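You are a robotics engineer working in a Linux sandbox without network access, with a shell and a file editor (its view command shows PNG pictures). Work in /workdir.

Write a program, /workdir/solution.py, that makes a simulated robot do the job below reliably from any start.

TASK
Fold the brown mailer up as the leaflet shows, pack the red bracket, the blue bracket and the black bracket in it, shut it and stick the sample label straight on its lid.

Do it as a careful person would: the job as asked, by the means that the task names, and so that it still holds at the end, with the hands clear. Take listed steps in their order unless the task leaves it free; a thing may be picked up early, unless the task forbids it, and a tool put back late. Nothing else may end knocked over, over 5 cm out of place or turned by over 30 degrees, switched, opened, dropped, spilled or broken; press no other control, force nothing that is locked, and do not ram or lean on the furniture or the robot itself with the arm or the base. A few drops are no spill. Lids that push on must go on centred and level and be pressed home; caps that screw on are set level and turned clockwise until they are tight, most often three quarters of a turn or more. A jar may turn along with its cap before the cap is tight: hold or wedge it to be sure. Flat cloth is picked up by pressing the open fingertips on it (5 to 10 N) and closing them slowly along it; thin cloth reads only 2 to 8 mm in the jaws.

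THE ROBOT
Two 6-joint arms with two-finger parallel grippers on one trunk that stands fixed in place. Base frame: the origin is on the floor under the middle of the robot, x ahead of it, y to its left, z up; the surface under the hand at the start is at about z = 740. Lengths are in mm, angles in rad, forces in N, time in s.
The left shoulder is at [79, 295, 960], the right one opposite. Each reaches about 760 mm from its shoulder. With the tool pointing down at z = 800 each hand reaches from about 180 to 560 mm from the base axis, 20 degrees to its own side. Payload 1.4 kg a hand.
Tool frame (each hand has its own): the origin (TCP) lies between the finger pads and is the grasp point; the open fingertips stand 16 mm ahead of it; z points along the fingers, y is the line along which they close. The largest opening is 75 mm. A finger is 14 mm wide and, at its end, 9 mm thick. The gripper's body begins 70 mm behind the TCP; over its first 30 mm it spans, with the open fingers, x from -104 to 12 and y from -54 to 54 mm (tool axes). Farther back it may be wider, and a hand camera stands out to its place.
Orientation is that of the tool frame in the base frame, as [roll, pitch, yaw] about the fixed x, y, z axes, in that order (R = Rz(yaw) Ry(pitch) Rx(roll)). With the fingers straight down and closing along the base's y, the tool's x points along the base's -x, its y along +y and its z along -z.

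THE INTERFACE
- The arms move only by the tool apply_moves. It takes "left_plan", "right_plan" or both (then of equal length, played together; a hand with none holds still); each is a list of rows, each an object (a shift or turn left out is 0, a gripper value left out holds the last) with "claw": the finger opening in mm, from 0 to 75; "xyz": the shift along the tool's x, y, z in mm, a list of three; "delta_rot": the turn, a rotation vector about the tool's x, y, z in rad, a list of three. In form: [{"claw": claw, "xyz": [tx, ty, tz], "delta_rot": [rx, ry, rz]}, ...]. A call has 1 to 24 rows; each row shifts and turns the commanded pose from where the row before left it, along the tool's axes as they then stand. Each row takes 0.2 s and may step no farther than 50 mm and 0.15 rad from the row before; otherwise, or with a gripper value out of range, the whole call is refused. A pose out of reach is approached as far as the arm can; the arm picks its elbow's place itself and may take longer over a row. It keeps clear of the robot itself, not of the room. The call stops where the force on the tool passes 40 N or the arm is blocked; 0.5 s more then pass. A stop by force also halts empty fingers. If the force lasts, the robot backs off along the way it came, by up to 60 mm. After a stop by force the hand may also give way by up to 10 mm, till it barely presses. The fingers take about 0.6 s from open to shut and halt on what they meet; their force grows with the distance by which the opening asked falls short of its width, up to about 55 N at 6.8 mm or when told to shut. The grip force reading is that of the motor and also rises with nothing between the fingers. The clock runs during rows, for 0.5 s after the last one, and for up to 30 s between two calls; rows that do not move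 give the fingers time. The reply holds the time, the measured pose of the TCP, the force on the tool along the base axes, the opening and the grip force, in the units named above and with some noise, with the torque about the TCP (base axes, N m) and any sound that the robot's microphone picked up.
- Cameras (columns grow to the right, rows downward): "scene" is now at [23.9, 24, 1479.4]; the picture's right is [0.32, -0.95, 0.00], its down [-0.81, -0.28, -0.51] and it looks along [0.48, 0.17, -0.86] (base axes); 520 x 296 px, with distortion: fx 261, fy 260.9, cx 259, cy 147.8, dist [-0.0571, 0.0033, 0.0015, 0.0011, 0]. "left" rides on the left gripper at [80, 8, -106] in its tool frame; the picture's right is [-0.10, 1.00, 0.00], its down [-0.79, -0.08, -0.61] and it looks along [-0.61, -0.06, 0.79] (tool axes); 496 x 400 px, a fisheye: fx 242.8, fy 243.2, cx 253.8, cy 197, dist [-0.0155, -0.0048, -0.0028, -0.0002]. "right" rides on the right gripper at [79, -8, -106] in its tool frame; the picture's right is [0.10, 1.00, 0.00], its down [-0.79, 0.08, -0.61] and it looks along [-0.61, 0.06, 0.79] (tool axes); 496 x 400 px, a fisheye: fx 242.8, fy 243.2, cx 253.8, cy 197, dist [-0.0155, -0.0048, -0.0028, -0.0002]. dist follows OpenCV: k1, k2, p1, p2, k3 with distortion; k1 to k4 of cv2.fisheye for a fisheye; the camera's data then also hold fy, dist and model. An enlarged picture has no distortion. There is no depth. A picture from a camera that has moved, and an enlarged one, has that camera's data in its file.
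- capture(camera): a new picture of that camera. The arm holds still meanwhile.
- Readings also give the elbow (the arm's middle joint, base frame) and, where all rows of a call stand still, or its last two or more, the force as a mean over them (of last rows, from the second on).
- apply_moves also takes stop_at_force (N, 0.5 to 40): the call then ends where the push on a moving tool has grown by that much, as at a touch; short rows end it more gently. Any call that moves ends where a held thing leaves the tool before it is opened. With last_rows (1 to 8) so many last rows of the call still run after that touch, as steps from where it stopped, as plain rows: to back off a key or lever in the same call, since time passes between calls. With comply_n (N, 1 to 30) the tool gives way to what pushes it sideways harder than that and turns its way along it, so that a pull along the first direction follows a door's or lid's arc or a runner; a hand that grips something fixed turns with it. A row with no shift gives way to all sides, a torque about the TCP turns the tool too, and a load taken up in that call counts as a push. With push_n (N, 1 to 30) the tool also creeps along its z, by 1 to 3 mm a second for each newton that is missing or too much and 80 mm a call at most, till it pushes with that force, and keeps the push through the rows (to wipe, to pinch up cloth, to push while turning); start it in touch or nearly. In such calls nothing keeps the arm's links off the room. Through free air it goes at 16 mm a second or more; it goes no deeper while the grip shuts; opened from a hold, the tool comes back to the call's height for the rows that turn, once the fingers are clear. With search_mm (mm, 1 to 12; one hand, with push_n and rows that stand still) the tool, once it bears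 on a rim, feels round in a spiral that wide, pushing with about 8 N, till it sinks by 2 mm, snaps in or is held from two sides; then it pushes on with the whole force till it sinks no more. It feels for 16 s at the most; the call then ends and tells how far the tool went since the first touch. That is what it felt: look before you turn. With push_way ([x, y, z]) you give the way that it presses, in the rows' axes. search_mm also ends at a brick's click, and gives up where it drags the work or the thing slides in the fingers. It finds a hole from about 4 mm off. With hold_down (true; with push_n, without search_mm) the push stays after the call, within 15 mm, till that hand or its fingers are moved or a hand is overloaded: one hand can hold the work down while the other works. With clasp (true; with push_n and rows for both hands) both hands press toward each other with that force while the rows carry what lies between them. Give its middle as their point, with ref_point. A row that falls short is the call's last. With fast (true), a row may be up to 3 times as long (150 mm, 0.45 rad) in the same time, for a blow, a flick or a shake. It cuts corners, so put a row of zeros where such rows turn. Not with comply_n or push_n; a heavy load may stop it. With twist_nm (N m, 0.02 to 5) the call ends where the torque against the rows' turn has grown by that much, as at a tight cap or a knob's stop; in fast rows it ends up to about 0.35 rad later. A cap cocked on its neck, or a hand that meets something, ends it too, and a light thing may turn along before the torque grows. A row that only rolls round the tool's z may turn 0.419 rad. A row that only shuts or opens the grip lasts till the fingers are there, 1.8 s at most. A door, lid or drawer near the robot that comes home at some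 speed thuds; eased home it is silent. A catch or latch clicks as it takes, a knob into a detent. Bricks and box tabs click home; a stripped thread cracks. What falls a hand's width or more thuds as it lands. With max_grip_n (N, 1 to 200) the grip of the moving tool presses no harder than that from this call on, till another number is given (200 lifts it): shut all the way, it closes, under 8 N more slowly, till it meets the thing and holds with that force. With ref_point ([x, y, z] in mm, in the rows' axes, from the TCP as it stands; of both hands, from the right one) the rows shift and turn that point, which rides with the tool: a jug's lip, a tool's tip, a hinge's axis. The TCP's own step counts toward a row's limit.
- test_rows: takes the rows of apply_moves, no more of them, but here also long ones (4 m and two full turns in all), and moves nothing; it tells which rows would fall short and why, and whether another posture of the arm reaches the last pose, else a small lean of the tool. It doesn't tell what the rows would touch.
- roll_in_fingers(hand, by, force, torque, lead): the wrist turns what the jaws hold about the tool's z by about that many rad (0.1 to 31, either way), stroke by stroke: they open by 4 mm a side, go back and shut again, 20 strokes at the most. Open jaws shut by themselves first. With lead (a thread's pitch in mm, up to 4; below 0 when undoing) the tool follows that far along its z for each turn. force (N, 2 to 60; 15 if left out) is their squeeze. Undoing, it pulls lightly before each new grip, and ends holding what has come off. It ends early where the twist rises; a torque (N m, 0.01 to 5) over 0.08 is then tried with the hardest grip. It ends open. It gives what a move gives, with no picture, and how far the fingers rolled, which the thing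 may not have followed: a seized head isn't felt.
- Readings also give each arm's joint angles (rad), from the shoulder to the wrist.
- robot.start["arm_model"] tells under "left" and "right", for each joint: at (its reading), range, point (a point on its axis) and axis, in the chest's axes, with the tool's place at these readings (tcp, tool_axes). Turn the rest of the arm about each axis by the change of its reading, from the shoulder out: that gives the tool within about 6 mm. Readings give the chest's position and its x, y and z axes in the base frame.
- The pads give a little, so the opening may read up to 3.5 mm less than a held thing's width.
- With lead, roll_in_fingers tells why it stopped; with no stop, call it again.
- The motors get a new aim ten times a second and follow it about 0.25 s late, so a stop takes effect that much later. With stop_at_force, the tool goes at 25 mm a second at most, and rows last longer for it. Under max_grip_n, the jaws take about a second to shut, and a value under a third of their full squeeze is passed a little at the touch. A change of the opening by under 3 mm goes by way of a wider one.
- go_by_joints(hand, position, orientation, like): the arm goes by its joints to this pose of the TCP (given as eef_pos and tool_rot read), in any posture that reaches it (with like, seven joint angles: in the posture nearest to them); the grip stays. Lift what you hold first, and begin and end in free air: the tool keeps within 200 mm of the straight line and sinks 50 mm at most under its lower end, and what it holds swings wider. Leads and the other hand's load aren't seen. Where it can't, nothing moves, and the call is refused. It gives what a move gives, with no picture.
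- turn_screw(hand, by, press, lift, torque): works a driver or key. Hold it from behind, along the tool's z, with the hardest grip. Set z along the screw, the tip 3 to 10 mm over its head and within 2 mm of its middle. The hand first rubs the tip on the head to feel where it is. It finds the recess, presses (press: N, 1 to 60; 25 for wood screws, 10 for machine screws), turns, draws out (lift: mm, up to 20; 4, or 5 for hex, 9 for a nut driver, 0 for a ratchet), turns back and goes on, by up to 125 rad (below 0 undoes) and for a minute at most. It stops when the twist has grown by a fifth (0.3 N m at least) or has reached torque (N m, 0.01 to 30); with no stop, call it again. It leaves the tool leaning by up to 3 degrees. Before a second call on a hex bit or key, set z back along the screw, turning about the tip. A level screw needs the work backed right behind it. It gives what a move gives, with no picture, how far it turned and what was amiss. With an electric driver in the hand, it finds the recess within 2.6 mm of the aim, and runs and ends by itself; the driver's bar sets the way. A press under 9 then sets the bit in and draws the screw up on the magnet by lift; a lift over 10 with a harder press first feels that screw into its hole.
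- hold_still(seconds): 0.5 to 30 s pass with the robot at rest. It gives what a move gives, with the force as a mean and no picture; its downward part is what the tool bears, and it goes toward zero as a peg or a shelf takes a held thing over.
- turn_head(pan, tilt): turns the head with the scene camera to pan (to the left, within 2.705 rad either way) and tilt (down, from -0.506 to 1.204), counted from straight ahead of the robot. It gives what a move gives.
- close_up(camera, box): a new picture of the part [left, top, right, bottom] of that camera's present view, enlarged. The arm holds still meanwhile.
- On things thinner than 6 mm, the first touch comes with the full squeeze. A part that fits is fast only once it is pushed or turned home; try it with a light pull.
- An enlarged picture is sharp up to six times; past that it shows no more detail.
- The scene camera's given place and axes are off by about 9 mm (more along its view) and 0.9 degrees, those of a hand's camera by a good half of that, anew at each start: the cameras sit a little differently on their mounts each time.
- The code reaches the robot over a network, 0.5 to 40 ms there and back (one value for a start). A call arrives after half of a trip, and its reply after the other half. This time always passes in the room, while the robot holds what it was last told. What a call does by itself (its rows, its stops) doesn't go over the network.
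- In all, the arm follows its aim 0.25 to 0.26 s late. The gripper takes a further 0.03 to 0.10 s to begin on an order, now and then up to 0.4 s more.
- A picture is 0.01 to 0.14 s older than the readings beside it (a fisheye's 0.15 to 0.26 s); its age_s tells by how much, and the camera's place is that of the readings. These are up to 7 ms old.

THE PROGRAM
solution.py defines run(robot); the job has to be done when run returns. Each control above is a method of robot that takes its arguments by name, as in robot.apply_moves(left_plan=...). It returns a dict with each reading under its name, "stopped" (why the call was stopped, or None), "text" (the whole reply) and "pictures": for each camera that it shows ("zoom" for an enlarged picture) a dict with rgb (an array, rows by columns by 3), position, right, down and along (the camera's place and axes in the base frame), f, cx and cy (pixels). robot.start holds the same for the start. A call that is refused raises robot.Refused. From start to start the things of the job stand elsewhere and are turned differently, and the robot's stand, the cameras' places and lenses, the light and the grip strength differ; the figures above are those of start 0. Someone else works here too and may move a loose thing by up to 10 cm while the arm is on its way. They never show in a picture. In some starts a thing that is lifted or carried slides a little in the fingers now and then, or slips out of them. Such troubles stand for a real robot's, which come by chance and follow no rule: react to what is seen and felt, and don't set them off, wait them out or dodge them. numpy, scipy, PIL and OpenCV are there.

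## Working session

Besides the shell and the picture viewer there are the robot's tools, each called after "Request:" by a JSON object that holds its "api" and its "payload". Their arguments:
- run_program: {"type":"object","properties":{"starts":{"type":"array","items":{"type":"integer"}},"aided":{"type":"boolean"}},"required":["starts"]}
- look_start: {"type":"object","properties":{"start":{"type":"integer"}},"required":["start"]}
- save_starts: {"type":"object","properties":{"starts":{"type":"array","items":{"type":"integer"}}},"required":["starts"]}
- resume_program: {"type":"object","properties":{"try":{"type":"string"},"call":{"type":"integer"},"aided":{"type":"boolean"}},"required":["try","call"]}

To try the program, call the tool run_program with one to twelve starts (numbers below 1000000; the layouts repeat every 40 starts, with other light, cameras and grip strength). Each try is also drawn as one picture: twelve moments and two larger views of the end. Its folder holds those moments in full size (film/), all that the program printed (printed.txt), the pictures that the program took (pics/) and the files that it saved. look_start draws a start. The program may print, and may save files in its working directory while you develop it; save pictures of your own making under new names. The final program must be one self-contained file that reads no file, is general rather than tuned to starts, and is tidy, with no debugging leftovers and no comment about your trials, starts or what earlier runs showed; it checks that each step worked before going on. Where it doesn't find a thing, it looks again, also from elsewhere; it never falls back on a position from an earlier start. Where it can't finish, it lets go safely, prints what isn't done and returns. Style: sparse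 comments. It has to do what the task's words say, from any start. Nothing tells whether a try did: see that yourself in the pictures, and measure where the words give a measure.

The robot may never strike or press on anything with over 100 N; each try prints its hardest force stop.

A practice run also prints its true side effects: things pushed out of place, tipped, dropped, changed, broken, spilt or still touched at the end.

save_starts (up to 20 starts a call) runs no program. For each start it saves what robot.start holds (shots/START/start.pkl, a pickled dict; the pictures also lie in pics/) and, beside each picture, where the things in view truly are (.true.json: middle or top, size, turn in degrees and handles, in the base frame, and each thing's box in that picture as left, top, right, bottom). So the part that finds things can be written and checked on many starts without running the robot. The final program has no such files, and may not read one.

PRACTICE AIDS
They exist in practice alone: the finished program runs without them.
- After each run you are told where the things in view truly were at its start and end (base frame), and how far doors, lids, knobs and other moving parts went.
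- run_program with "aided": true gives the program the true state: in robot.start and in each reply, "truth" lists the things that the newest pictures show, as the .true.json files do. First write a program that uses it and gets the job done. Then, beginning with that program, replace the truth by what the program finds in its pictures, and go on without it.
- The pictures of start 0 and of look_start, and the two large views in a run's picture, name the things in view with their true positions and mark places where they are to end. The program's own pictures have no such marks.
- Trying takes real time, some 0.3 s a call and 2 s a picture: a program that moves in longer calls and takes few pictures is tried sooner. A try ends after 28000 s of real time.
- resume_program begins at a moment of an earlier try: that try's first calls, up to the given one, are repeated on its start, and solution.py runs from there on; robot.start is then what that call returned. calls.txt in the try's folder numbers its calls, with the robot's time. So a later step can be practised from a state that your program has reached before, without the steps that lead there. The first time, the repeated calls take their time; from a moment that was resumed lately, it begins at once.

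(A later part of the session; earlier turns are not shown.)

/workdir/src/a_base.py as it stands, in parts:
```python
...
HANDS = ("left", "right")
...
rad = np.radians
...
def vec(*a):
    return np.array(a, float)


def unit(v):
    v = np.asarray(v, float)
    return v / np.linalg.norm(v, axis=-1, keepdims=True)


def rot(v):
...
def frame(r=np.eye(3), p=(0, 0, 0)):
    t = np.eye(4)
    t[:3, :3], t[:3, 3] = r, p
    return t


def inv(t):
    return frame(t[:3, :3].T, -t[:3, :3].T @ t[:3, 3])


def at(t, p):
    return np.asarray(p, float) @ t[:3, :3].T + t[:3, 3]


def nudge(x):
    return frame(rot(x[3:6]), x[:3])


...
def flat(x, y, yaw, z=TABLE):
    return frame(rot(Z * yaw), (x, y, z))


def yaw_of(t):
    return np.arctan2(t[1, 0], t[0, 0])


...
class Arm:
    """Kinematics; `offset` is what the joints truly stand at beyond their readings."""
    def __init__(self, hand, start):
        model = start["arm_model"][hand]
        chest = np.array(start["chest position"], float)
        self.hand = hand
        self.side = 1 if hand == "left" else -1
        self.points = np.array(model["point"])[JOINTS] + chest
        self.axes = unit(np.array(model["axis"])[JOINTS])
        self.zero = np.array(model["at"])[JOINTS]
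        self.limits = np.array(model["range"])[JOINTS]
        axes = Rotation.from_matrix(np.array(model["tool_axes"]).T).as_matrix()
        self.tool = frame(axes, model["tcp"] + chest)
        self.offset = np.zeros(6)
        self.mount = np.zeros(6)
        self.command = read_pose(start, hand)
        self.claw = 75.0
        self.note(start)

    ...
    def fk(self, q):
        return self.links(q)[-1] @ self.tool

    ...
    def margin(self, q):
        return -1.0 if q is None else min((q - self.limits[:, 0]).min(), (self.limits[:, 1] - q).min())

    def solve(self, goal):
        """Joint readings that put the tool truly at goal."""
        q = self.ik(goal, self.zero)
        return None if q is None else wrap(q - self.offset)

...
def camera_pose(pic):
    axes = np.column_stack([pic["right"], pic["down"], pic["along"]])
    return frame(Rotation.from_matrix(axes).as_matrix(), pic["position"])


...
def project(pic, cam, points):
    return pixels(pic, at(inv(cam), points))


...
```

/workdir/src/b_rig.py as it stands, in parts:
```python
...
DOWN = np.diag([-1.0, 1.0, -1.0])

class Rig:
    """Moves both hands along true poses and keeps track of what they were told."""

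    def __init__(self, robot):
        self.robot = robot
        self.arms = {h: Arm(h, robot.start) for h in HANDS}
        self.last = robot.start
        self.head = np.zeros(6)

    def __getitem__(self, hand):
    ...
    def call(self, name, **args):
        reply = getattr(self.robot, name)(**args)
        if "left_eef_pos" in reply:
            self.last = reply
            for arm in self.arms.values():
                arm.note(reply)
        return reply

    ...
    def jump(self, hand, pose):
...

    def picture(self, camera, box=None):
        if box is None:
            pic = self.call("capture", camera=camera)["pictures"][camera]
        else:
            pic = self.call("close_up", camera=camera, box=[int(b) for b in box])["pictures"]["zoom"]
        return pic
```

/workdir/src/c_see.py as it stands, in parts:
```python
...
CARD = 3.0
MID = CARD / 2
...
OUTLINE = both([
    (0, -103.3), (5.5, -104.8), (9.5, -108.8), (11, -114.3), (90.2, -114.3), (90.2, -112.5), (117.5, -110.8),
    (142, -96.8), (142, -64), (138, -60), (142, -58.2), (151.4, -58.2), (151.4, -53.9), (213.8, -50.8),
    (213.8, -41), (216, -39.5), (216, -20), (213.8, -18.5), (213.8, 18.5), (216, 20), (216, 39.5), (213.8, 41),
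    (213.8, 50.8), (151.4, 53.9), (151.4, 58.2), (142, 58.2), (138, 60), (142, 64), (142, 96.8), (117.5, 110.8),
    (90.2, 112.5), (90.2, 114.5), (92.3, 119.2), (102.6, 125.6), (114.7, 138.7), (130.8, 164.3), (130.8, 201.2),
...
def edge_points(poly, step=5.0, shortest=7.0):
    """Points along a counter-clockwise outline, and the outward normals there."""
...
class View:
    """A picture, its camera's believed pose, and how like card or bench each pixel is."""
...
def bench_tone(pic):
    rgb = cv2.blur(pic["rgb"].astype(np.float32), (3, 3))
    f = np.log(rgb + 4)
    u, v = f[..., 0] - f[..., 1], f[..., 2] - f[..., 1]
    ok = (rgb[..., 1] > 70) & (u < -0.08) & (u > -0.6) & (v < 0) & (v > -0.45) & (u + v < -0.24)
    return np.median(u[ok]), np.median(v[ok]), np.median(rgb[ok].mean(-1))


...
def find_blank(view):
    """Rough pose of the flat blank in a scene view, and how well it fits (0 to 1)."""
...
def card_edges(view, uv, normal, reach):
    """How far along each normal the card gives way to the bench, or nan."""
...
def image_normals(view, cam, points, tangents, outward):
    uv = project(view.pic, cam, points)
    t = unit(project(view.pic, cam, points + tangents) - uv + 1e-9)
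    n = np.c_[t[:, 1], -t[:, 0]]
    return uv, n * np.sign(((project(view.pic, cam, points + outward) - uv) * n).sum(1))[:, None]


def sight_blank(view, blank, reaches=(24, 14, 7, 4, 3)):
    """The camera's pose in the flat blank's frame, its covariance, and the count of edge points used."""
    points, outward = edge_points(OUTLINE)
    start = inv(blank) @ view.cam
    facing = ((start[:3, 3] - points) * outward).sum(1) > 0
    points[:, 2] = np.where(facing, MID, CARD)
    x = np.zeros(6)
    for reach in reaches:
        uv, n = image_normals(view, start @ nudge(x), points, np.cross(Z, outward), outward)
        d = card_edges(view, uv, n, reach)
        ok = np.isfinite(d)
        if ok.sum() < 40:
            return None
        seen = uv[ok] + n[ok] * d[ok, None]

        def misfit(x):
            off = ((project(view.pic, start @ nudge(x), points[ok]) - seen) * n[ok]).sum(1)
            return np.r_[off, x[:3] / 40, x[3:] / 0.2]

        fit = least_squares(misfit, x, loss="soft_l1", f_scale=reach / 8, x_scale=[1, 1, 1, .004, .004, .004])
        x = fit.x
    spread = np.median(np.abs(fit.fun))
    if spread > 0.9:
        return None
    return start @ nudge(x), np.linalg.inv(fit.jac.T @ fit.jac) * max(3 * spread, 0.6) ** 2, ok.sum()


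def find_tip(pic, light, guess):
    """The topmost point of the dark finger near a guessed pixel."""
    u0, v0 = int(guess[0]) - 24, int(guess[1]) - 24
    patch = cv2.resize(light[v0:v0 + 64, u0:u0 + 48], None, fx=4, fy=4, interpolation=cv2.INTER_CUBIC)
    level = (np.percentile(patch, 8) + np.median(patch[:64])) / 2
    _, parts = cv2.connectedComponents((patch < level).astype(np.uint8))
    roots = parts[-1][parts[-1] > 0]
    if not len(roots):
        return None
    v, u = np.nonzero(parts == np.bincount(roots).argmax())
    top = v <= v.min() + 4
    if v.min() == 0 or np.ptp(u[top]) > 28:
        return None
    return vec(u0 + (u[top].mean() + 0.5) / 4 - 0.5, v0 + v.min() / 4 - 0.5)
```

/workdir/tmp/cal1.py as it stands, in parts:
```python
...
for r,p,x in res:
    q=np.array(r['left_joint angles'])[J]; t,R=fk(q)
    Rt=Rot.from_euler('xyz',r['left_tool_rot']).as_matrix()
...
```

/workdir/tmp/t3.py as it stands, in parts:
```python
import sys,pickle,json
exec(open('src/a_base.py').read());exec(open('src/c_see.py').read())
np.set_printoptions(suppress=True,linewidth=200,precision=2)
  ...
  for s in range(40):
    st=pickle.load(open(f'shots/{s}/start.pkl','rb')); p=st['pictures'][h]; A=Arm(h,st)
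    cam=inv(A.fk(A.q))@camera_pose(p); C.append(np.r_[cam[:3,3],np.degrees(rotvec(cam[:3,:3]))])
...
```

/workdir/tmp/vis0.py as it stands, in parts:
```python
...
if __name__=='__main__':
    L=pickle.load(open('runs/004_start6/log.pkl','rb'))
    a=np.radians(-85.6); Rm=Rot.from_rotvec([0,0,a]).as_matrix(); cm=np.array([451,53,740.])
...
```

```bash
cd /workdir; cat > tmp/t4.py <<'EOF'
import sys,pickle,json
exec(open('src/a_base.py').read());exec(open('src/c_see.py').read())
np.set_printoptions(suppress=True,linewidth=200,precision=3)
S=set()
for s in range(40):
    st=pickle.load(open(f'shots/{s}/start.pkl','rb'))
    for c,p in st['pictures'].items(): S.add((c,p['f'],p['fy'],p['cx'],p['cy'],tuple(p['dist'])))
    if s<8: print(st['chest position'],st['arm_model']['left']['point'][0],st['left_eef_pos'],st['right_eef_pos'],st['pictures']['scene']['position'])
print(S)
L=pickle.load(open('runs/004_start6/log.pkl','rb'))
P=[r['pictures']['left'] for t,r in L if t=='cap']
B=flat(451,53,rad(-85.6)); tone=bench_tone(P[0])
pts,outw=edge_points(OUTLINE); obs=[]
for p in P:
    v=View(p,camera_pose(p),tone); cam,cov,n=sight_blank(v,B)
    q=pts.copy(); q[:,2]=np.where(((cam[:3,3]-q)*outw).sum(1)>0,MID,CARD)
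    uv,n=image_normals(v,cam,q,np.cross(Z,outw),outw); d=card_edges(v,uv,n,3); ok=np.isfinite(d)
    obs.append((p,cam,q[ok],uv[ok]+n[ok]*d[ok,None],n[ok],outw[ok],np.where(ok)[0]))
def f(z,free):
    out=[]
    for i,(p,cam,q,seen,n,o,k) in enumerate(obs):
        p=dict(p); g=z[:5]*free
        p['f']*=1+g[0]; p['fy']*=1+g[0]; p['cx']+=g[1]*100; p['cy']+=g[2]*100; p['dist']=p['dist']+[g[3],0,0,0]
        out.append(((project(p,cam@nudge(z[5+6*i:11+6*i]),q+o*g[4])-seen)*n).sum(1))
    return np.concatenate(out)
for free in ([0,0,0,0,0],[0,0,0,0,1],[1,0,0,0,1],[1,1,1,1,1]):
    r=least_squares(f,np.zeros(5+6*len(obs)),args=(np.array(free),),loss='soft_l1',f_scale=.3,x_scale='jac'); print(free,r.x[:5]*free,r.cost,np.median(abs(r.fun)))
k=np.concatenate([o[6] for o in obs])
print([(tuple(pts[j,:2].round().astype(int).tolist()),round(float(np.median(r.fun[k==j])),1)) for j in range(len(pts)) if (k==j).sum()>3 and abs(np.median(r.fun[k==j]))>.4])
EOF
python3 tmp/t4.py
```

```text
[0.1, 0.1, 959.8] [60.0, 300.0, -40.9] [331.8, 217.4, 955.0] [287.2, -427.8, 1006.5] [  23.9   24.  1479.4]
[0.0, -0.0, 960.0] [60.0, 300.0, -40.9] [313.9, 238.5, 955.9] [267.6, -17.3, 975.5] [  18.7   22.1 1474.3]
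[-0.2, 0.0, 959.9] [60.0, 300.0, -40.9] [271.2, 282.7, 955.8] [271.4, -27.3, 955.4] [  27.8   20.6 1482.1]
[-0.3, 0.1, 960.2] [60.0, 300.0, -40.9] [331.1, 209.7, 954.9] [322.4, -84.4, 955.6] [  23.    18.6 1477. ]
[0.0, -0.1, 959.9] [60.0, 300.0, -40.9] [280.6, 184.3, 1021.0] [280.5, -430.2, 978.9] [  30.2   31.4 1488.7]
[0.1, -0.2, 960.0] [60.0, 300.0, -40.9] [304.4, 137.4, 955.3] [321.2, -531.4, 955.7] [  37.1   -5.5 1489.7]
[0.0, 0.0, 960.0] [60.0, 300.0, -40.9] [273.6, 24.3, 955.7] [332.8, -214.0, 955.5] [  30.8   -4.  1481.8]
[0.1, -0.0, 959.8] [60.0, 300.0, -40.9] [299.0, 151.4, 1002.5] [259.2, -466.7, 986.9] [  25.6  -18.5 1479.4]
{('scene', 210.8, 210.7, 259.0, 147.8, (np.float64(-0.0571), np.float64(0.0033), np.float64(0.0015), np.float64(0.0011), np.float64(0.0))), ('scene', 264.4, 264.3, 259.0, 147.8, (np.float64(-0.0571), np.float64(0.0033), np.float64(0.0015), np.float64(0.0011), np.float64(0.0))), ('scene', 220.6, 220.5, 259.0, 147.8, (np.float64(-0.0571), np.float64(0.0033), np.float64(0.0015), np.float64(0.0011), np.float64(0.0))), ('scene', 261.0, 260.9, 259.0, 147.8, (np.float64(-0.0571), np.float64(0.0033), np.float64(0.0015), np.float64(0.0011), np.float64(0.0))), ('scene', 241.7, 241.7, 259.0, 147.8, (np.float64(-0.0571), np.float64(0.0033), np.float64(0.0015), np.float64(0.0011), np.float64(0.0))), ('scene', 242.8, 242.7, 259.0, 147.8, (np.float64(-0.0571), np.float64(0.0033), np.float64(0.0015), np.float64(0.0011), np.float64(0.0))), ('scene', 231.4, 231.3, 259.0, 147.8, (np.float64(-0.0571), np.float64(0.0033), np.float64(0.0015), np.float64(0.0011), np.float64(0.0))), ('right', 242.8, 243.2, 253.8, 197.0, (np.float64(-0.0155), np.float64(-0.0048), np.float64(-0.0028), np.float64(-0.0002))), ('scene', 225.9, 225.8, 259.0, 147.8, (np.float64(-0.0571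), np.float64(0.0033), np.float64(0.0015), np.float64(0.0011), np.float64(0.0))), ('scene', 268.6, 268.5, 259.0, 147.8, (np.float64(-0.0571), np.float64(0.0033), np.float64(0.0015), np.float64(0.0011), np.float64(0.0))), ('scene', 252.9, 252.9, 259.0, 147.8, (np.float64(-0.0571), np.float64(0.0033), np.float64(0.0015), np.float64(0.0011), np.float64(0.0))), ('scene', 219.5, 219.4, 259.0, 147.8, (np.float64(-0.0571), np.float64(0.0033), np.float64(0.0015), np.float64(0.0011), np.float64(0.0))), ('scene', 216.9, 216.9, 259.0, 147.8, (np.float64(-0.0571), np.float64(0.0033), np.float64(0.0015), np.float64(0.0011), np.float64(0.0))), ('scene', 222.0, 221.9, 259.0, 147.8, (np.float64(-0.0571), np.float64(0.0033), np.float64(0.0015), np.float64(0.0011), np.float64(0.0))), ('scene', 229.3, 229.2, 259.0, 147.8, (np.float64(-0.0571), np.float64(0.0033), np.float64(0.0015), np.float64(0.0011), np.float64(0.0))), ('scene', 233.2, 233.1, 259.0, 147.8, (np.float64(-0.0571), np.float64(0.0033), np.float64(0.0015), np.float64(0.0011), np.float64(0.0))), ('scene', 217.0, 216.9, 259.0, 147.8, (np.float64(-0.0571), np.float64(0.0033), np.float64(0.0015), np.float64(0.0011), np.float64(0.0))), ('left', 242.8, 243.2, 253.8, 197.0, (np.float64(-0.0155), np.float64(-0.0048), np.float64(-0.0028), np.float64(-0.0002))), ('scene', 233.7, 233.6, 259.0, 147.8, (np.float64(-0.0571), np.float64(0.0033), np.float64(0.0015), np.float64(0.0011), np.float64(0.0))), ('scene', 230.7, 230.6, 259.0, 147.8, (np.float64(-0.0571), np.float64(0.0033), np.float64(0.0015), np.float64(0.0011), np.float64(0.0))), ('scene', 209.1, 209.0, 259.0, 147.8, (np.float64(-0.0571), np.float64(0.0033), np.float64(0.0015), np.float64(0.0011), np.float64(0.0))), ('scene', 268.2, 268.1, 259.0, 147.8, (np.float64(-0.0571), np.float64(0.0033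), np.float64(0.0015), np.float64(0.0011), np.float64(0.0))), ('scene', 253.4, 253.3, 259.0, 147.8, (np.float64(-0.0571), np.float64(0.0033), np.float64(0.0015), np.float64(0.0011), np.float64(0.0))), ('scene', 231.5, 231.4, 259.0, 147.8, (np.float64(-0.0571), np.float64(0.0033), np.float64(0.0015), np.float64(0.0011), np.float64(0.0))), ('scene', 263.1, 263.0, 259.0, 147.8, (np.float64(-0.0571), np.float64(0.0033), np.float64(0.0015), np.float64(0.0011), np.float64(0.0))), ('scene', 264.0, 263.9, 259.0, 147.8, (np.float64(-0.0571), np.float64(0.0033), np.float64(0.0015), np.float64(0.0011), np.float64(0.0))), ('scene', 254.7, 254.6, 259.0, 147.8, (np.float64(-0.0571), np.float64(0.0033), np.float64(0.0015), np.float64(0.0011), np.float64(0.0))), ('scene', 255.9, 255.9, 259.0, 147.8, (np.float64(-0.0571), np.float64(0.0033), np.float64(0.0015), np.float64(0.0011), np.float64(0.0))), ('scene', 210.7, 210.6, 259.0, 147.8, (np.float64(-0.0571), np.float64(0.0033), np.float64(0.0015), np.float64(0.0011), np.float64(0.0))), ('scene', 219.0, 219.0, 259.0, 147.8, (np.float64(-0.0571), np.float64(0.0033), np.float64(0.0015), np.float64(0.0011), np.float64(0.0))), ('scene', 261.8, 261.7, 259.0, 147.8, (np.float64(-0.0571), np.float64(0.0033), np.float64(0.0015), np.float64(0.0011), np.float64(0.0))), ('scene', 264.3, 264.2, 259.0, 147.8, (np.float64(-0.0571), np.float64(0.0033), np.float64(0.0015), np.float64(0.0011), np.float64(0.0))), ('scene', 234.0, 233.9, 259.0, 147.8, (np.float64(-0.0571), np.float64(0.0033), np.float64(0.0015), np.float64(0.0011), np.float64(0.0))), ('scene', 212.1, 212.0, 259.0, 147.8, (np.float64(-0.0571), np.float64(0.0033), np.float64(0.0015), np.float64(0.0011), np.float64(0.0))), ('scene', 228.9, 228.9, 259.0, 147.8, (np.float64(-0.0571), np.float64(0.0033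), np.float64(0.0015), np.float64(0.0011), np.float64(0.0))), ('scene', 215.8, 215.7, 259.0, 147.8, (np.float64(-0.0571), np.float64(0.0033), np.float64(0.0015), np.float64(0.0011), np.float64(0.0))), ('scene', 207.0, 206.9, 259.0, 147.8, (np.float64(-0.0571), np.float64(0.0033), np.float64(0.0015), np.float64(0.0011), np.float64(0.0))), ('scene', 263.8, 263.7, 259.0, 147.8, (np.float64(-0.0571), np.float64(0.0033), np.float64(0.0015), np.float64(0.0011), np.float64(0.0))), ('scene', 215.7, 215.7, 259.0, 147.8, (np.float64(-0.0571), np.float64(0.0033), np.float64(0.0015), np.float64(0.0011), np.float64(0.0))), ('scene', 232.0, 231.9, 259.0, 147.8, (np.float64(-0.0571), np.float64(0.0033), np.float64(0.0015), np.float64(0.0011), np.float64(0.0))), ('scene', 251.7, 251.6, 259.0, 147.8, (np.float64(-0.0571), np.float64(0.0033), np.float64(0.0015), np.float64(0.0011), np.float64(0.0))), ('scene', 249.9, 249.8, 259.0, 147.8, (np.float64(-0.0571), np.float64(0.0033), np.float64(0.0015), np.float64(0.0011), np.float64(0.0)))}
[0, 0, 0, 0, 0] [ 0.  0.  0. -0.  0.] 77.60138360684749 0.15422710581875898
[0, 0, 0, 0, 1] [ 0.    0.   -0.   -0.    0.84] 47.00800663480285 0.1292170140886556
[1, 0, 0, 0, 1] [ 0.007 -0.     0.    -0.     0.857] 41.22446313403143 0.116617060439198
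[1, 1, 1, 1, 1] [ 0.009  0.01   0.006 -0.002  0.883] 38.093200595205516 0.10640587432471355
[((147, -58), 0.5), ((95, 112), 0.7), ((96, 121), 0.5), ((119, 146), -0.5), ((122, 150), -0.5), ((124, 153), -0.5), ((126, 157), -0.4), ((-99, 123), 0.4), ((-96, 121), 0.6), ((-95, 112), 0.6)]
```

```bash
cd /workdir; python3 - <<'EOF'
s=open('src/c_see.py').read()
a=s.index('def sight_blank'); b=s.index('def find_tip')
s=s[:a]+'''def sight_blank(view, blank, reaches=(24, 14, 7, 4, 3)):
    """Matches the flat blank's outline: its points, their outward normals, their pixels and the normals there."""
    points, outward = edge_points(OUTLINE)
    start = inv(blank) @ view.cam
    facing = ((start[:3, 3] - points) * outward).sum(1) > 0
    points[:, 2] = np.where(facing, MID, CARD)
    x = np.zeros(6)
    for reach in reaches:
        uv, n = image_normals(view, start @ nudge(x), points, np.cross(Z, outward), outward)
        d = card_edges(view, uv, n, reach)
        ok = np.isfinite(d)
        if ok.sum() < 60:
            return None
        seen = uv[ok] + n[ok] * d[ok, None]

        def misfit(x):
            off = ((project(view.pic, start @ nudge(x), points[ok]) - seen) * n[ok]).sum(1)
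            return np.r_[off, x[:3] / 40, x[3:] / 0.2]

        fit = least_squares(misfit, x, loss="soft_l1", f_scale=reach / 8, x_scale=[1, 1, 1, .004, .004, .004])
        x = fit.x
    if np.median(np.abs(fit.fun)) > 0.9:
        return None
    return {"points": points[ok], "seen": seen, "normal": n[ok], "cam": start @ nudge(x), "pic": view.pic}


'''+s[b:]
open('src/c_see.py','w').write(s)

s=open('src/a_base.py').read()
s=s.replace("        self.mount = np.zeros(6)\n","")
open('src/a_base.py','w').write(s)

s=open('src/b_rig.py').read()
a=s.index('    def picture')
s=s[:a]+'''    def look(self, camera, box=None):
        if box is None:
            pic = self.call("capture", camera=camera)["pictures"][camera]
        else:
            pic = self.call("close_up", camera=camera, box=[int(b) for b in box])["pictures"]["zoom"]
        eye = self.eyes[camera]
        base = camera_pose(pic) if camera == "scene" else self[camera].pose @ eye.nominal
        view = View(eye.corrected(pic), base @ nudge(eye.error), eye.tone)
        view.raw = pic
        return view
'''
s=s.replace("        self.head = np.zeros(6)\n","""        self.eyes = {name: Eye(pic) for name, pic in robot.start["pictures"].items()}
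        for hand, arm in self.arms.items():
            self.eyes[hand].nominal = inv(arm.pose) @ camera_pose(robot.start["pictures"][hand])
""")
s=s.replace('''class Rig:''','''class Eye:
    """What a camera's true mount (error[:6]) and lens (error[6:9]) have beyond the given ones."""

    def __init__(self, pic):
        self.pic = {k: v for k, v in pic.items() if k != "rgb"}
        self.tone = bench_tone(pic)
        self.nominal = np.eye(4)
        self.error = np.zeros(9)

    def corrected(self, pic, error=None):
        scale, du, dv = (self.error if error is None else error)[6:9]
        zoom = pic["f"] / self.pic["f"]
        return dict(pic, f=pic["f"] * (1 + scale), fy=pic.get("fy", pic["f"]) * (1 + scale),
                    cx=pic["cx"] + du * zoom, cy=pic["cy"] + dv * zoom)


class Rig:''')
open('src/b_rig.py','w').write(s)
EOF
cat > src/d_cal.py <<'EOF'


# ---------------------------------------------------------------- calibration against the flat blank

TIPS = np.array([[6.2, -39.0, 16.0], [6.2, 39.0, 16.0]])
EYE_SPREAD = vec(4, 4, 8, .008, .008, .008, .01, 1, 1)


def survey_poses(arm, eye, blank, count):
    """Well spread postures from which the hand's camera sees the blank."""
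    target = at(blank, (0, 50, 0))
    bearing = np.arctan2(*(target - arm.points[0])[1::-1])
    found = []
    for roll in rad(np.arange(-100, 101, 25)):
        for pitch in rad([-10, 10, 30, 50]):
            for lean in rad([-25, 0, 25]):
                for aside in (-0.25, 0.25):
                    r = rot(Z * bearing) @ rot(-Y * pitch) @ rot(X * lean) @ rot(Z * roll) @ DOWN
                    ray = r @ eye.nominal[:3, :3] @ unit([aside, -0.3, 1])
                    if ray[2] > -0.55:
                        continue
                    place = target + ray * 265 / ray[2] - r @ eye.nominal[:3, 3]
                    pose = frame(r, place)
                    wrist = at(pose, (-44, 0, -150))
                    if not (880 < place[2] < 1000 and -60 < arm.side * wrist[1] + 150 < 540 and place[0] < 560):
                        continue
                    q = arm.solve(pose)
                    if arm.margin(q) > 0.12:
                        found.append((pose, q))
    chosen = []
    while found and len(chosen) < count:
        apart = [min([np.linalg.norm((q - c) * [2, 1.5, 1.5, 1.5, 1.5, 0.7]) for _, c in chosen], default=-abs(q[5]))
                 for _, q in found]
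        chosen.append(found.pop(int(np.argmax(apart))))
    return [pose for pose, q in sorted(chosen, key=lambda c: c[1][5])]


def survey(rig, hand, blank, count):
    sights, lights = [], []
    for pose in survey_poses(rig[hand], rig.eyes[hand], blank, count):
        try:
            rig.jump(hand, pose)
        except rig.robot.Refused:
            continue
        rig.call("hold_still", seconds=0.6)
        view = rig.look(hand)
        sight = sight_blank(view, blank)
        if sight:
            sights.append(dict(sight, pic=view.raw, camera=hand, q=rig[hand].q.copy()))
        lights.append(view.light)
    if lights:
        eye = rig.eyes[hand]
        light = np.percentile(lights, 70, axis=0).astype(np.float32)
        eye.tips = [find_tip(eye.pic, light, project(eye.pic, eye.nominal, tip)) for tip in TIPS]
    return sights


def adjust(rig, placings):
    """Fits joints, cameras and the blank's poses to all sights. placings: [(rough blank pose, sights)]."""
    spread, index = [], {}

    def add(key, values):
        index[key] = slice(len(spread), len(spread) + len(values))
        spread.extend(values)

    terms = []
    for name in rig.eyes:
        add(name, EYE_SPREAD * (1.5 if name == "scene" else 1))
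        add((name, "edge"), [0.7])
    for hand in HANDS:
        add((hand, "joints"), [.02, .02, .02, .04, .04, .04])

    def edge_term(k, blank, sight, key):
        name = sight["camera"]
        eye = rig.eyes[name]

        def term(x):
            if name == "scene":
                base = camera_pose(sight["pic"])
            else:
                base = rig[name].fk(sight["q"] + x[index[name, "joints"]] + x[index[key]]) @ eye.nominal
            error, (dx, dy, dyaw) = x[index[name]], x[index[k]]
            uv = project(eye.corrected(sight["pic"], error), base @ nudge(error),
                         at(blank @ flat(dx, dy, dyaw, 0), sight["points"]))
            off = ((uv - sight["seen"]) * sight["normal"]).sum(1) + x[index[name, "edge"]]
            return 0.6 * np.arcsinh(off / 0.4)

        return term, [name, (name, "edge"), k] + ([] if name == "scene" else [(name, "joints"), key])

    def tip_term(hand, tip, seen):
        eye = rig.eyes[hand]

        def term(x):
            error = x[index[hand]]
            return (project(eye.corrected(eye.pic, error), eye.nominal @ nudge(error), tip) - seen) / 0.5

        return term, [hand]

    for k, (blank, sights) in enumerate(placings):
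        add(k, [50, 50, 0.2])
        for j, sight in enumerate(sights):
            if sight["camera"] != "scene":
                add((k, j), [0.0012] * 3 + [0.002] * 3)
            terms.append(edge_term(k, blank, sight, (k, j)))
    for hand in HANDS:
        terms += [tip_term(hand, tip, seen) for tip, seen in zip(TIPS, rig.eyes[hand].tips) if seen is not None]

    spread = np.array(spread)

    def cost(x):
        return sum((term(x) ** 2).sum() for term, _ in terms) + ((x / spread) ** 2).sum()

    x = np.zeros(len(spread))
    for _ in range(25):
        normal, pull = np.eye(len(x)), x / spread
        for term, keys in terms:
            cols = np.concatenate([np.arange(len(x))[index[key]] for key in keys])
            r = term(x)
            jac = np.array([(term(x + 1e-4 * spread * (np.arange(len(x)) == c)) - r) / 1e-4 for c in cols])
            normal[np.ix_(cols, cols)] += jac @ jac.T
            pull[cols] += jac @ r
        step = -np.linalg.solve(normal, pull) * spread
        before = cost(x)
        after, size = min((cost(x + s * step), s) for s in (0, 0.1, 0.3, 0.6, 1))
        x = x + size * step
        if before - after < 0.3:
            break
    for name, eye in rig.eyes.items():
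        eye.error = x[index[name]]
    for hand in HANDS:
        rig[hand].offset = x[index[hand, "joints"]]
    misfit = max(np.median(np.abs(term(x))) for term, keys in terms if len(keys) > 1)
    return [blank @ flat(*x[index[k]], 0) for k, (blank, _) in enumerate(placings)], misfit


def zoom_box(rig, points, pad=6):
    """The part of the scene picture that holds these points."""
    eye = rig.eyes["scene"]
    uv = project(eye.corrected(eye.pic), camera_pose(eye.pic) @ nudge(eye.error), points)
    return np.r_[np.maximum(uv.min(0) - pad, 0), np.minimum(uv.max(0) + pad, (519, 295))]


def sight_from_head(rig, blank):
    view = rig.look("scene", zoom_box(rig, at(blank, np.c_[OUTLINE, 0 * OUTLINE[:, 0]]), 12))
    sight = sight_blank(view, blank)
    return [dict(sight, pic=view.raw, camera="scene")] if sight else []


def park(rig, hand):
    rig.jump(hand, frame(rot(Z * -0.0) @ DOWN, (270, rig[hand].side * 370, 1010)))
EOF
sed -i 's/        self.error = np.zeros(9)/        self.error = np.zeros(9)\n        self.tips = [None, None]/' src/b_rig.py
cat > exp/dev.py <<'EOF'
import pickle, base64, zlib
np.set_printoptions(suppress=True,linewidth=200,precision=2)
def save_state(rig,name,**extra):
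    d={'arms':{h:a.__dict__ for h,a in rig.arms.items()},'eyes':{h:a.__dict__ for h,a in rig.eyes.items()},'extra':extra,'calls':getattr(rig,'ncalls',0)}
    pickle.dump(d,open(name+'.state','wb')); print('STATE',name,'call',d['calls'])
def load_state(robot):
    d=pickle.loads(zlib.decompress(base64.b64decode(STATE)))
    g=Rig.__new__(Rig); g.robot=robot; g.last=robot.start; g.arms={}; g.eyes={}; g.ncalls=d['calls']
    for h,v in d['arms'].items(): g.arms[h]=Arm.__new__(Arm); g.arms[h].__dict__.update(v)
    for h,v in d['eyes'].items(): g.eyes[h]=Eye.__new__(Eye); g.eyes[h].__dict__.update(v)
    return g,d['extra']
_call=Rig.call
def _counted(self,name,**a):
    self.ncalls=getattr(self,'ncalls',0)+1
    r=_call(self,name,**a)
    odd=[l for l in r['text'].split('\n') if not l.startswith(('clock','left_','right_','chest','head pan','taken')) and 'joints allow' not in l and 'times; it has' not in l]
    if odd or r['stopped']: print('  [%d]'%self.ncalls,r['stopped'],odd)
    if 'truth' in r: self.truth=r['truth']
    return r
Rig.call=_counted
def angles(g):
    out={}
    for t in getattr(g,'truth',[]):
        if 'now' in t: out[''.join(w[0] for w in t['name'].split()[2:])]=t['now']
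        if t['name']=='brown mailer': out['box']=(t['centre'],t['yaw'],t['tilt'])
    return out
EOF
cat > build.py <<'EOF'
import sys,glob,base64,zlib
parts=sorted(glob.glob('src/[a-y]_*.py'))
s=''.join(open(p).read() for p in parts)
for extra in sys.argv[1:]:
    if extra.endswith('.state'): s+='\nSTATE=%r\n'%base64.b64encode(zlib.compress(open(extra,'rb').read())).decode()
    else: s+='\n\n'+open(extra).read()
open('solution.py','w').write(s)
compile(s,'solution.py','exec')
EOF
cat > exp/e3.py <<'EOF'
def run(robot):
    g=Rig(robot)
    for h in HANDS: park(g,h)
    B,sc=find_blank(g.look('scene')); print(B[:2,3],np.degrees(yaw_of(B)),sc)
    S=sight_from_head(g,B)
    for h in HANDS:
        S+=survey(g,h,B,7); park(g,h)
        print(h,len(S),g.eyes[h].tips)
    pickle.dump((B,S,robot.start,{h:g.eyes[h].tips for h in HANDS}),open('sights.pkl','wb'))
    (B,),mis=adjust(g,[(B,S)])
    print(B[:2,3],np.degrees(yaw_of(B)),mis)
    for h in HANDS: print(h,np.degrees(g[h].offset))
    for h,e in g.eyes.items(): print(h,e.error*[1,1,1,57,57,57,100,1,1])
    save_state(g,'cal',box=B)
EOF
python3 build.py exp/dev.py exp/e3.py
```

```text
(no output)
```

Request:
{"api": "run_program", "payload": {"starts": [6], "aided": true}}

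```text
start 6: the program ran to its end; ended at 52 s after 48 calls; force stops 0; side effects: none; picture: runs/006_start6/film.png
truly, at the start (base frame, mm): brown mailer middle [451.0, 53.0, 741.0], turned -86.0 degrees; red bracket middle [473.0, -246.0, 758.0], turned -1.0 degrees; brown mailer inside top [455.0, 53.0, 743.0], turned -86.0 degrees; blue bracket middle [364.0, -201.0, 758.0], turned 106.0 degrees; black bracket middle [401.0, -269.0, 758.0], turned -48.0 degrees; sample label middle [614.0, -165.0, 815.0], turned -74.0 degrees; brown mailer front wall middle [367.0, 46.0, 741.0], turned to 0.0 degrees (shut 90.0, open 0.0); brown mailer right front ear middle [376.0, -68.0, 741.0], turned to -0.0 degrees (shut 90.0, open 0.0); brown mailer right inner wall middle [466.0, -134.0, 741.0], turned to 0.0 degrees (shut 90.0, open 0.0); brown mailer left front ear middle [359.0, 161.0, 741.0], turned to -0.0 degrees (shut 90.0, open 0.0); pallet bracket middle [420.0, -373.0, 762.0], turned -93.0 degrees; brown mailer right wall top middle [463.0, -102.0, 741.0], turned to 0.0 degrees (shut 90.0, open 0.0); brown mailer right outer wall middle [461.0, -70.0, 741.0], turned to -0.0 degrees (shut 90.0, open 0.0); pallet bracket middle [420.0, -427.0, 762.0], turned -90.0 degrees; brown mailer left outer wall middle [442.0, 175.0, 741.0], turned to -0.0 degrees (shut 90.0, open 0.0); pallet bracket middle [520.0, -373.0, 762.0], turned -88.0 degrees
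truly, at the end (base frame, mm): brown mailer middle [451.0, 53.0, 741.0], turned -86.0 degrees; red bracket middle [473.0, -246.0, 758.0], turned -1.0 degrees; brown mailer inside top [455.0, 53.0, 743.0], turned -86.0 degrees; blue bracket middle [364.0, -201.0, 758.0], turned 106.0 degrees; black bracket middle [401.0, -269.0, 758.0], turned -48.0 degrees; sample label middle [614.0, -165.0, 815.0], turned -74.0 degrees; pallet bracket middle [420.0, -373.0, 762.0], turned -93.0 degrees; pallet bracket middle [420.0, -427.0, 762.0], turned -90.0 degrees; pallet bracket middle [420.0, -481.0, 762.0], turned -87.0 degrees; shallow bracket tray middle [470.0, -427.0, 747.0], turned -90.0 degrees; brown mailer left inner wall middle [437.0, 239.0, 741.0], turned to 0.0 degrees (shut 90.0, open 0.0); pallet bracket middle [520.0, -373.0, 762.0], turned -88.0 degrees; brown mailer left front ear middle [359.0, 161.0, 741.0], turned to -0.0 degrees (shut 90.0, open 0.0); brown mailer left wall top middle [440.0, 207.0, 741.0], turned to 0.0 degrees (shut 90.0, open 0.0); pallet bracket middle [520.0, -427.0, 762.0], turned -92.0 degrees; pallet bracket middle [520.0, -481.0, 762.0], turned -89.0 degrees
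truly, parts that move: brown mailer front wall turns from 90 (shut) to 0 (open) degrees: 0 at the start, 0 to 0 on the way, 0 at the end; brown mailer right front ear turns from 90 (shut) to 0 (open) degrees: -0 at the start, -0 to -0 on the way, -0 at the end; brown mailer right inner wall turns from 90 (shut) to 0 (open) degrees: 0 at the start, 0 to 0 on the way, 0 at the end; brown mailer left front ear turns from 90 (shut) to 0 (open) degrees: -0 at the start, -0 to -0 on the way, -0 at the end; brown mailer right wall top turns from 90 (shut) to 0 (open) degrees: 0 at the start, 0 to 0 on the way, 0 at the end; brown mailer right outer wall turns from 90 (shut) to 0 (open) degrees: -0 at the start, -0 to -0 on the way, -0 at the end; brown mailer left outer wall turns from 90 (shut) to 0 (open) degrees: -0 at the start, -0 to -0 on the way, -0 at the end; brown mailer right back ear turns from 90 (shut) to 0 (open) degrees: 0 at the start, 0 to 0 on the way, 0 at the end
[454.38  48.68] -84.00000000000003 0.90499616
left 8 [array([179.88, 169.  ]), array([308.39, 157.  ])]
right 15 [array([185.12, 164.  ]), array([315.11, 175.  ])]
[454.24  50.23] -86.04174261849087 0.28889251851854725
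left [ 1.03 -0.18  0.05 -0.9   2.17  2.33]
right [-1.66  0.56 -0.19  0.77 -3.   -4.13]
scene [  0.83   3.74 -15.22  -0.08   0.22   0.74  -0.3    0.32   1.05]
right [ 2.48 -0.94  0.88 -0.45  0.35 -0.2   0.04  1.71  0.38]
left [ 5.04  5.04 -0.34 -0.14  0.44  0.3  -0.48 -1.52 -0.09]
STATE cal call 48
```

```bash
cd /workdir; cat > tmp/t5.py <<'EOF'
import sys,pickle,json,glob,time
for f in sorted(glob.glob('src/[a-y]_*.py')): exec(open(f).read())
np.set_printoptions(suppress=True,linewidth=200,precision=2)
B0,S,st,tips=pickle.load(open('runs/006_start6/sights.pkl','rb'))
class R: start=st
g=Rig(R)
for h in HANDS: g.eyes[h].tips=tips[h]
L=pickle.load(open('runs/004_start6/log.pkl','rb')); S2=[]
for t,r in L:
    if 'clock' in r: last=r
    if t=='cap':
        p=r['pictures']['left']; s=sight_blank(View(p,camera_pose(p),g.eyes['left'].tone),B0)
        S2.append(dict(s,pic=p,camera='left',q=np.array(last['left_joint angles'])[JOINTS]))
def report(B,S):
    for s in S:
        h=s['camera']
        if h=='scene': continue
        e=g.eyes[h]; pic=e.corrected(s['pic']); T=g[h].fk(s['q']+g[h].offset); M=e.nominal@nudge(e.error)
        f=lambda x:((project(pic,T@nudge(x)@M,at(B,s['points']))-s['seen'])*s['normal']).sum(1)+x[6]
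        r=least_squares(f,np.zeros(7),loss='soft_l1',f_scale=.3,x_scale='jac')
        print(h,len(s['points']),T[:3,:3]@r.x[:3],np.degrees(r.x[3:6]),r.x[6].round(2),np.median(abs(r.fun)).round(2),s['q'],T[:3,3].round())
for SS in (S,S+S2):
    t=time.time();(B,),m=adjust(g,[(B0,SS)]);print(time.time()-t)
    print(B[:2,3],np.degrees(yaw_of(B)),m)
    for h in HANDS: print(h,np.degrees(g[h].offset))
    for h,e in g.eyes.items(): print(h,e.error*[1,1,1,57,57,57,100,1,1])
    report(B,S+S2 if SS is S else S2)
EOF
python3 tmp/t5.py
```

```text
1.7175390720367432
[454.24  50.23] -86.04174261849087 0.28889251851854725
left [ 1.03 -0.18  0.05 -0.9   2.17  2.33]
right [-1.66  0.56 -0.19  0.77 -3.   -4.13]
scene [  0.83   3.74 -15.22  -0.08   0.22   0.74  -0.3    0.32   1.05]
right [ 2.48 -0.94  0.88 -0.45  0.35 -0.2   0.04  1.71  0.38]
left [ 5.04  5.04 -0.34 -0.14  0.44  0.3  -0.48 -1.52 -0.09]
left 208 [-0.27 -2.29  2.  ] [ 0.05 -0.02  0.04] 0.71 0.12 [ 0.51  0.41  1.67  0.89  1.57 -1.75] [448. 132. 902.]
left 208 [ 1.3   1.12 -0.08] [ 0.11  0.13 -0.39] 0.6 0.1 [ 0.59  1.11  0.45  1.4   1.58 -1.66] [540.  27. 905.]
left 244 [ 0.23  0.65 -0.32] [-0.03  0.33  0.26] 0.59 0.09 [ 1.    0.43  2.03  0.07  2.35 -1.29] [402.  27. 910.]
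left 248 [-1.38 -1.83  2.41] [-0.21 -0.08 -0.14] 0.43 0.12 [ 0.09 -0.28  2.22  0.71  1.37  0.07] [329. 239. 952.]
left 232 [ 1.78 -1.1   0.63] [ 0.05 -0.01  0.01] 0.4 0.14 [0.01 0.79 1.16 1.26 1.11 0.31] [463. 207. 896.]
left 188 [-0.56  1.51 -0.28] [-0.06 -0.09  0.08] 0.57 0.1 [ 0.46 -0.04  2.46 -0.15  1.53  1.71] [402.  74. 935.]
left 249 [-1.37 -0.63 -3.15] [-0.01 -0.29  0.43] 0.59 0.1 [1.08 0.69 1.02 1.23 2.21 1.93] [ 356. -115.  971.]
right 215 [-0.21  0.88 -0.75] [-0.38 -0.23 -0.26] 0.44 0.12 [ 0.77  0.24  2.18 -0.16  1.64 -1.68] [444. -11. 919.]
right 206 [ 0.7   0.16 -1.48] [-0.14  0.26 -0.02] 0.52 0.12 [ 1.01  1.    0.96  0.83  2.15 -1.39] [468.  92. 876.]
right 238 [-0.21  0.05  2.01] [0.03 0.17 0.11] 0.32 0.1 [ 0.46  0.39  1.52  0.7   1.47 -0.62] [ 480. -109.  947.]
right 250 [-0.05 -0.23 -3.13] [0.13 0.32 0.06] 0.3 0.12 [ 1.38  0.33  1.82  0.9   2.23 -0.07] [227. -13. 914.]
right 235 [1.25 0.41 2.64] [ 0.31 -0.21  0.49] 0.35 0.11 [0.51 0.95 0.67 1.33 1.55 0.28] [478. -59. 913.]
right 219 [0.42 1.69 2.94] [ 0.13 -0.01 -0.14] 0.44 0.1 [0.26 0.52 1.87 0.09 0.84 1.38] [467. -54. 912.]
right 234 [-1.78  0.11 -0.8 ] [-0.21 -0.15 -0.48] 0.38 0.11 [ 0.83 -0.04  2.27  0.05  1.69  1.41] [327.  22. 950.]
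left 182 [ 1.6  -1.12 -0.09] [-0.21 -0.23  0.15] 0.86 0.17 [0.39 0.9  1.09 1.24 1.12 0.25] [411.  65. 862.]
left 217 [-0.53 -2.57  0.97] [0.03 0.39 0.07] 0.7 0.11 [ 0.72  0.55  1.4   1.05  2.02 -0.45] [420.  98. 937.]
left 195 [ 0.37 -2.88  0.22] [-0.17  0.47 -0.04] 0.64 0.12 [ 0.69  0.7   1.08  1.25  1.7  -0.47] [419.  56. 934.]
left 239 [-0.1  -1.73  1.3 ] [-0.01 -0.02 -0.11] 0.59 0.11 [0.48 0.41 1.6  1.1  1.7  1.04] [374. 118. 910.]
left 222 [-0.29 -1.84  0.9 ] [-0.31  0.1   0.04] 0.39 0.14 [0.47 0.4  1.61 0.85 1.63 0.21] [417. 114. 914.]
left 207 [ 0.78 -3.09 -0.42] [-0.27 -0.08 -0.38] 0.66 0.12 [0.69 0.76 1.03 1.49 1.9  0.1 ] [387.  92. 934.]
left 208 [ 1.46 -1.05  0.03] [ 0.    0.36 -0.42] 0.67 0.13 [ 0.74  0.79  1.14  1.26  1.94 -0.29] [408.  75. 896.]
left 215 [-0.68 -2.02  0.17] [-0.12  0.29 -0.11] 0.68 0.14 [ 0.64  0.61  1.51  0.91  2.02 -0.32] [428. 128. 880.]
left 213 [0.94 0.07 1.26] [-0.33  0.06 -0.14] 0.59 0.14 [ 0.39  0.39  1.76  0.79  1.28 -0.61] [397. 133. 877.]
left 222 [ 1.58 -2.02 -0.18] [ 0.13  0.   -0.4 ] 0.44 0.09 [0.49 0.79 1.1  1.42 1.89 0.43] [414. 147. 897.]
left 189 [ 0.99 -2.1   0.36] [-0.03  0.07 -0.23] 0.58 0.14 [0.38 0.8  1.04 1.38 1.77 0.6 ] [442. 152. 897.]
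left 171 [-0.39 -1.95  0.21] [-0.15  0.08 -0.18] 0.56 0.11 [0.58 0.43 1.55 1.08 2.02 1.03] [397. 122. 917.]
3.369412660598755
[454.65  50.7 ] -86.12756977232566 0.29206323938791634
left [ 0.98 -0.03 -0.08 -1.03  2.17  2.29]
right [-1.64  0.59 -0.28  0.8  -2.96 -4.07]
scene [ -0.13   3.54 -15.2   -0.08   0.25   0.81  -0.28   0.3    1.06]
right [ 2.41 -0.96  0.92 -0.48  0.37 -0.16  0.1   1.74  0.57]
left [ 5.09  5.95 -2.26 -0.09  0.62  0.35 -0.06 -0.67  0.26]
left 182 [ 0.96 -0.68 -0.19] [-0.2  -0.22  0.18] 0.8 0.17 [0.39 0.9  1.09 1.24 1.12 0.25] [412.  65. 861.]
left 217 [-0.72 -1.32  0.86] [0.08 0.27 0.16] 0.69 0.11 [ 0.72  0.55  1.4   1.05  2.02 -0.45] [421.  98. 937.]
left 195 [-0.17 -1.57  0.31] [-0.12  0.38  0.06] 0.66 0.11 [ 0.69  0.7   1.08  1.25  1.7  -0.47] [420.  56. 933.]
left 239 [-0.74 -0.48  0.82] [ 0.05 -0.09  0.01] 0.56 0.1 [0.48 0.41 1.6  1.1  1.7  1.04] [375. 118. 910.]
left 222 [-0.65 -0.81  0.48] [-0.19  0.08  0.14] 0.38 0.13 [0.47 0.4  1.61 0.85 1.63 0.21] [418. 114. 914.]
left 207 [ 0.38 -1.69 -0.25] [-0.24 -0.19 -0.3 ] 0.65 0.11 [0.69 0.76 1.03 1.49 1.9  0.1 ] [388.  92. 933.]
left 208 [ 1.16  0.23 -0.03] [-0.    0.23 -0.34] 0.66 0.11 [ 0.74  0.79  1.14  1.26  1.94 -0.29] [409.  74. 895.]
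left 215 [-0.58 -0.82 -0.03] [-0.01  0.16 -0.03] 0.64 0.12 [ 0.64  0.61  1.51  0.91  2.02 -0.32] [429. 128. 880.]
left 213 [0.48 0.34 0.69] [-0.24  0.05 -0.11] 0.5 0.11 [ 0.39  0.39  1.76  0.79  1.28 -0.61] [398. 133. 877.]
left 222 [ 1.16 -0.59 -0.2 ] [ 0.25 -0.13 -0.3 ] 0.44 0.09 [0.49 0.79 1.1  1.42 1.89 0.43] [415. 147. 896.]
left 189 [ 0.43 -1.04  0.22] [ 0.06 -0.03 -0.12] 0.57 0.14 [0.38 0.8  1.04 1.38 1.77 0.6 ] [443. 152. 896.]
left 171 [-0.86 -0.57 -0.07] [-0.05 -0.01 -0.04] 0.55 0.1 [0.58 0.43 1.55 1.08 2.02 1.03] [398. 122. 917.]
```

```bash
cd /workdir; cat > exp/e4.py <<'EOF'
def run(robot):
    g=Rig(robot)
    for h in HANDS: park(g,h)
    B,sc=find_blank(g.look('scene'))
    S=sight_from_head(g,B)
    for h in HANDS:
        S+=survey(g,h,B,28); park(g,h)
    for s in S: s['pic']={k:v for k,v in s['pic'].items() if k!='rgb'}
    pickle.dump((B,S,robot.start,{h:g.eyes[h].tips for h in HANDS}),open('sights.pkl','wb'))
EOF
python3 build.py exp/dev.py exp/e4.py
```

```text
(no output)
```

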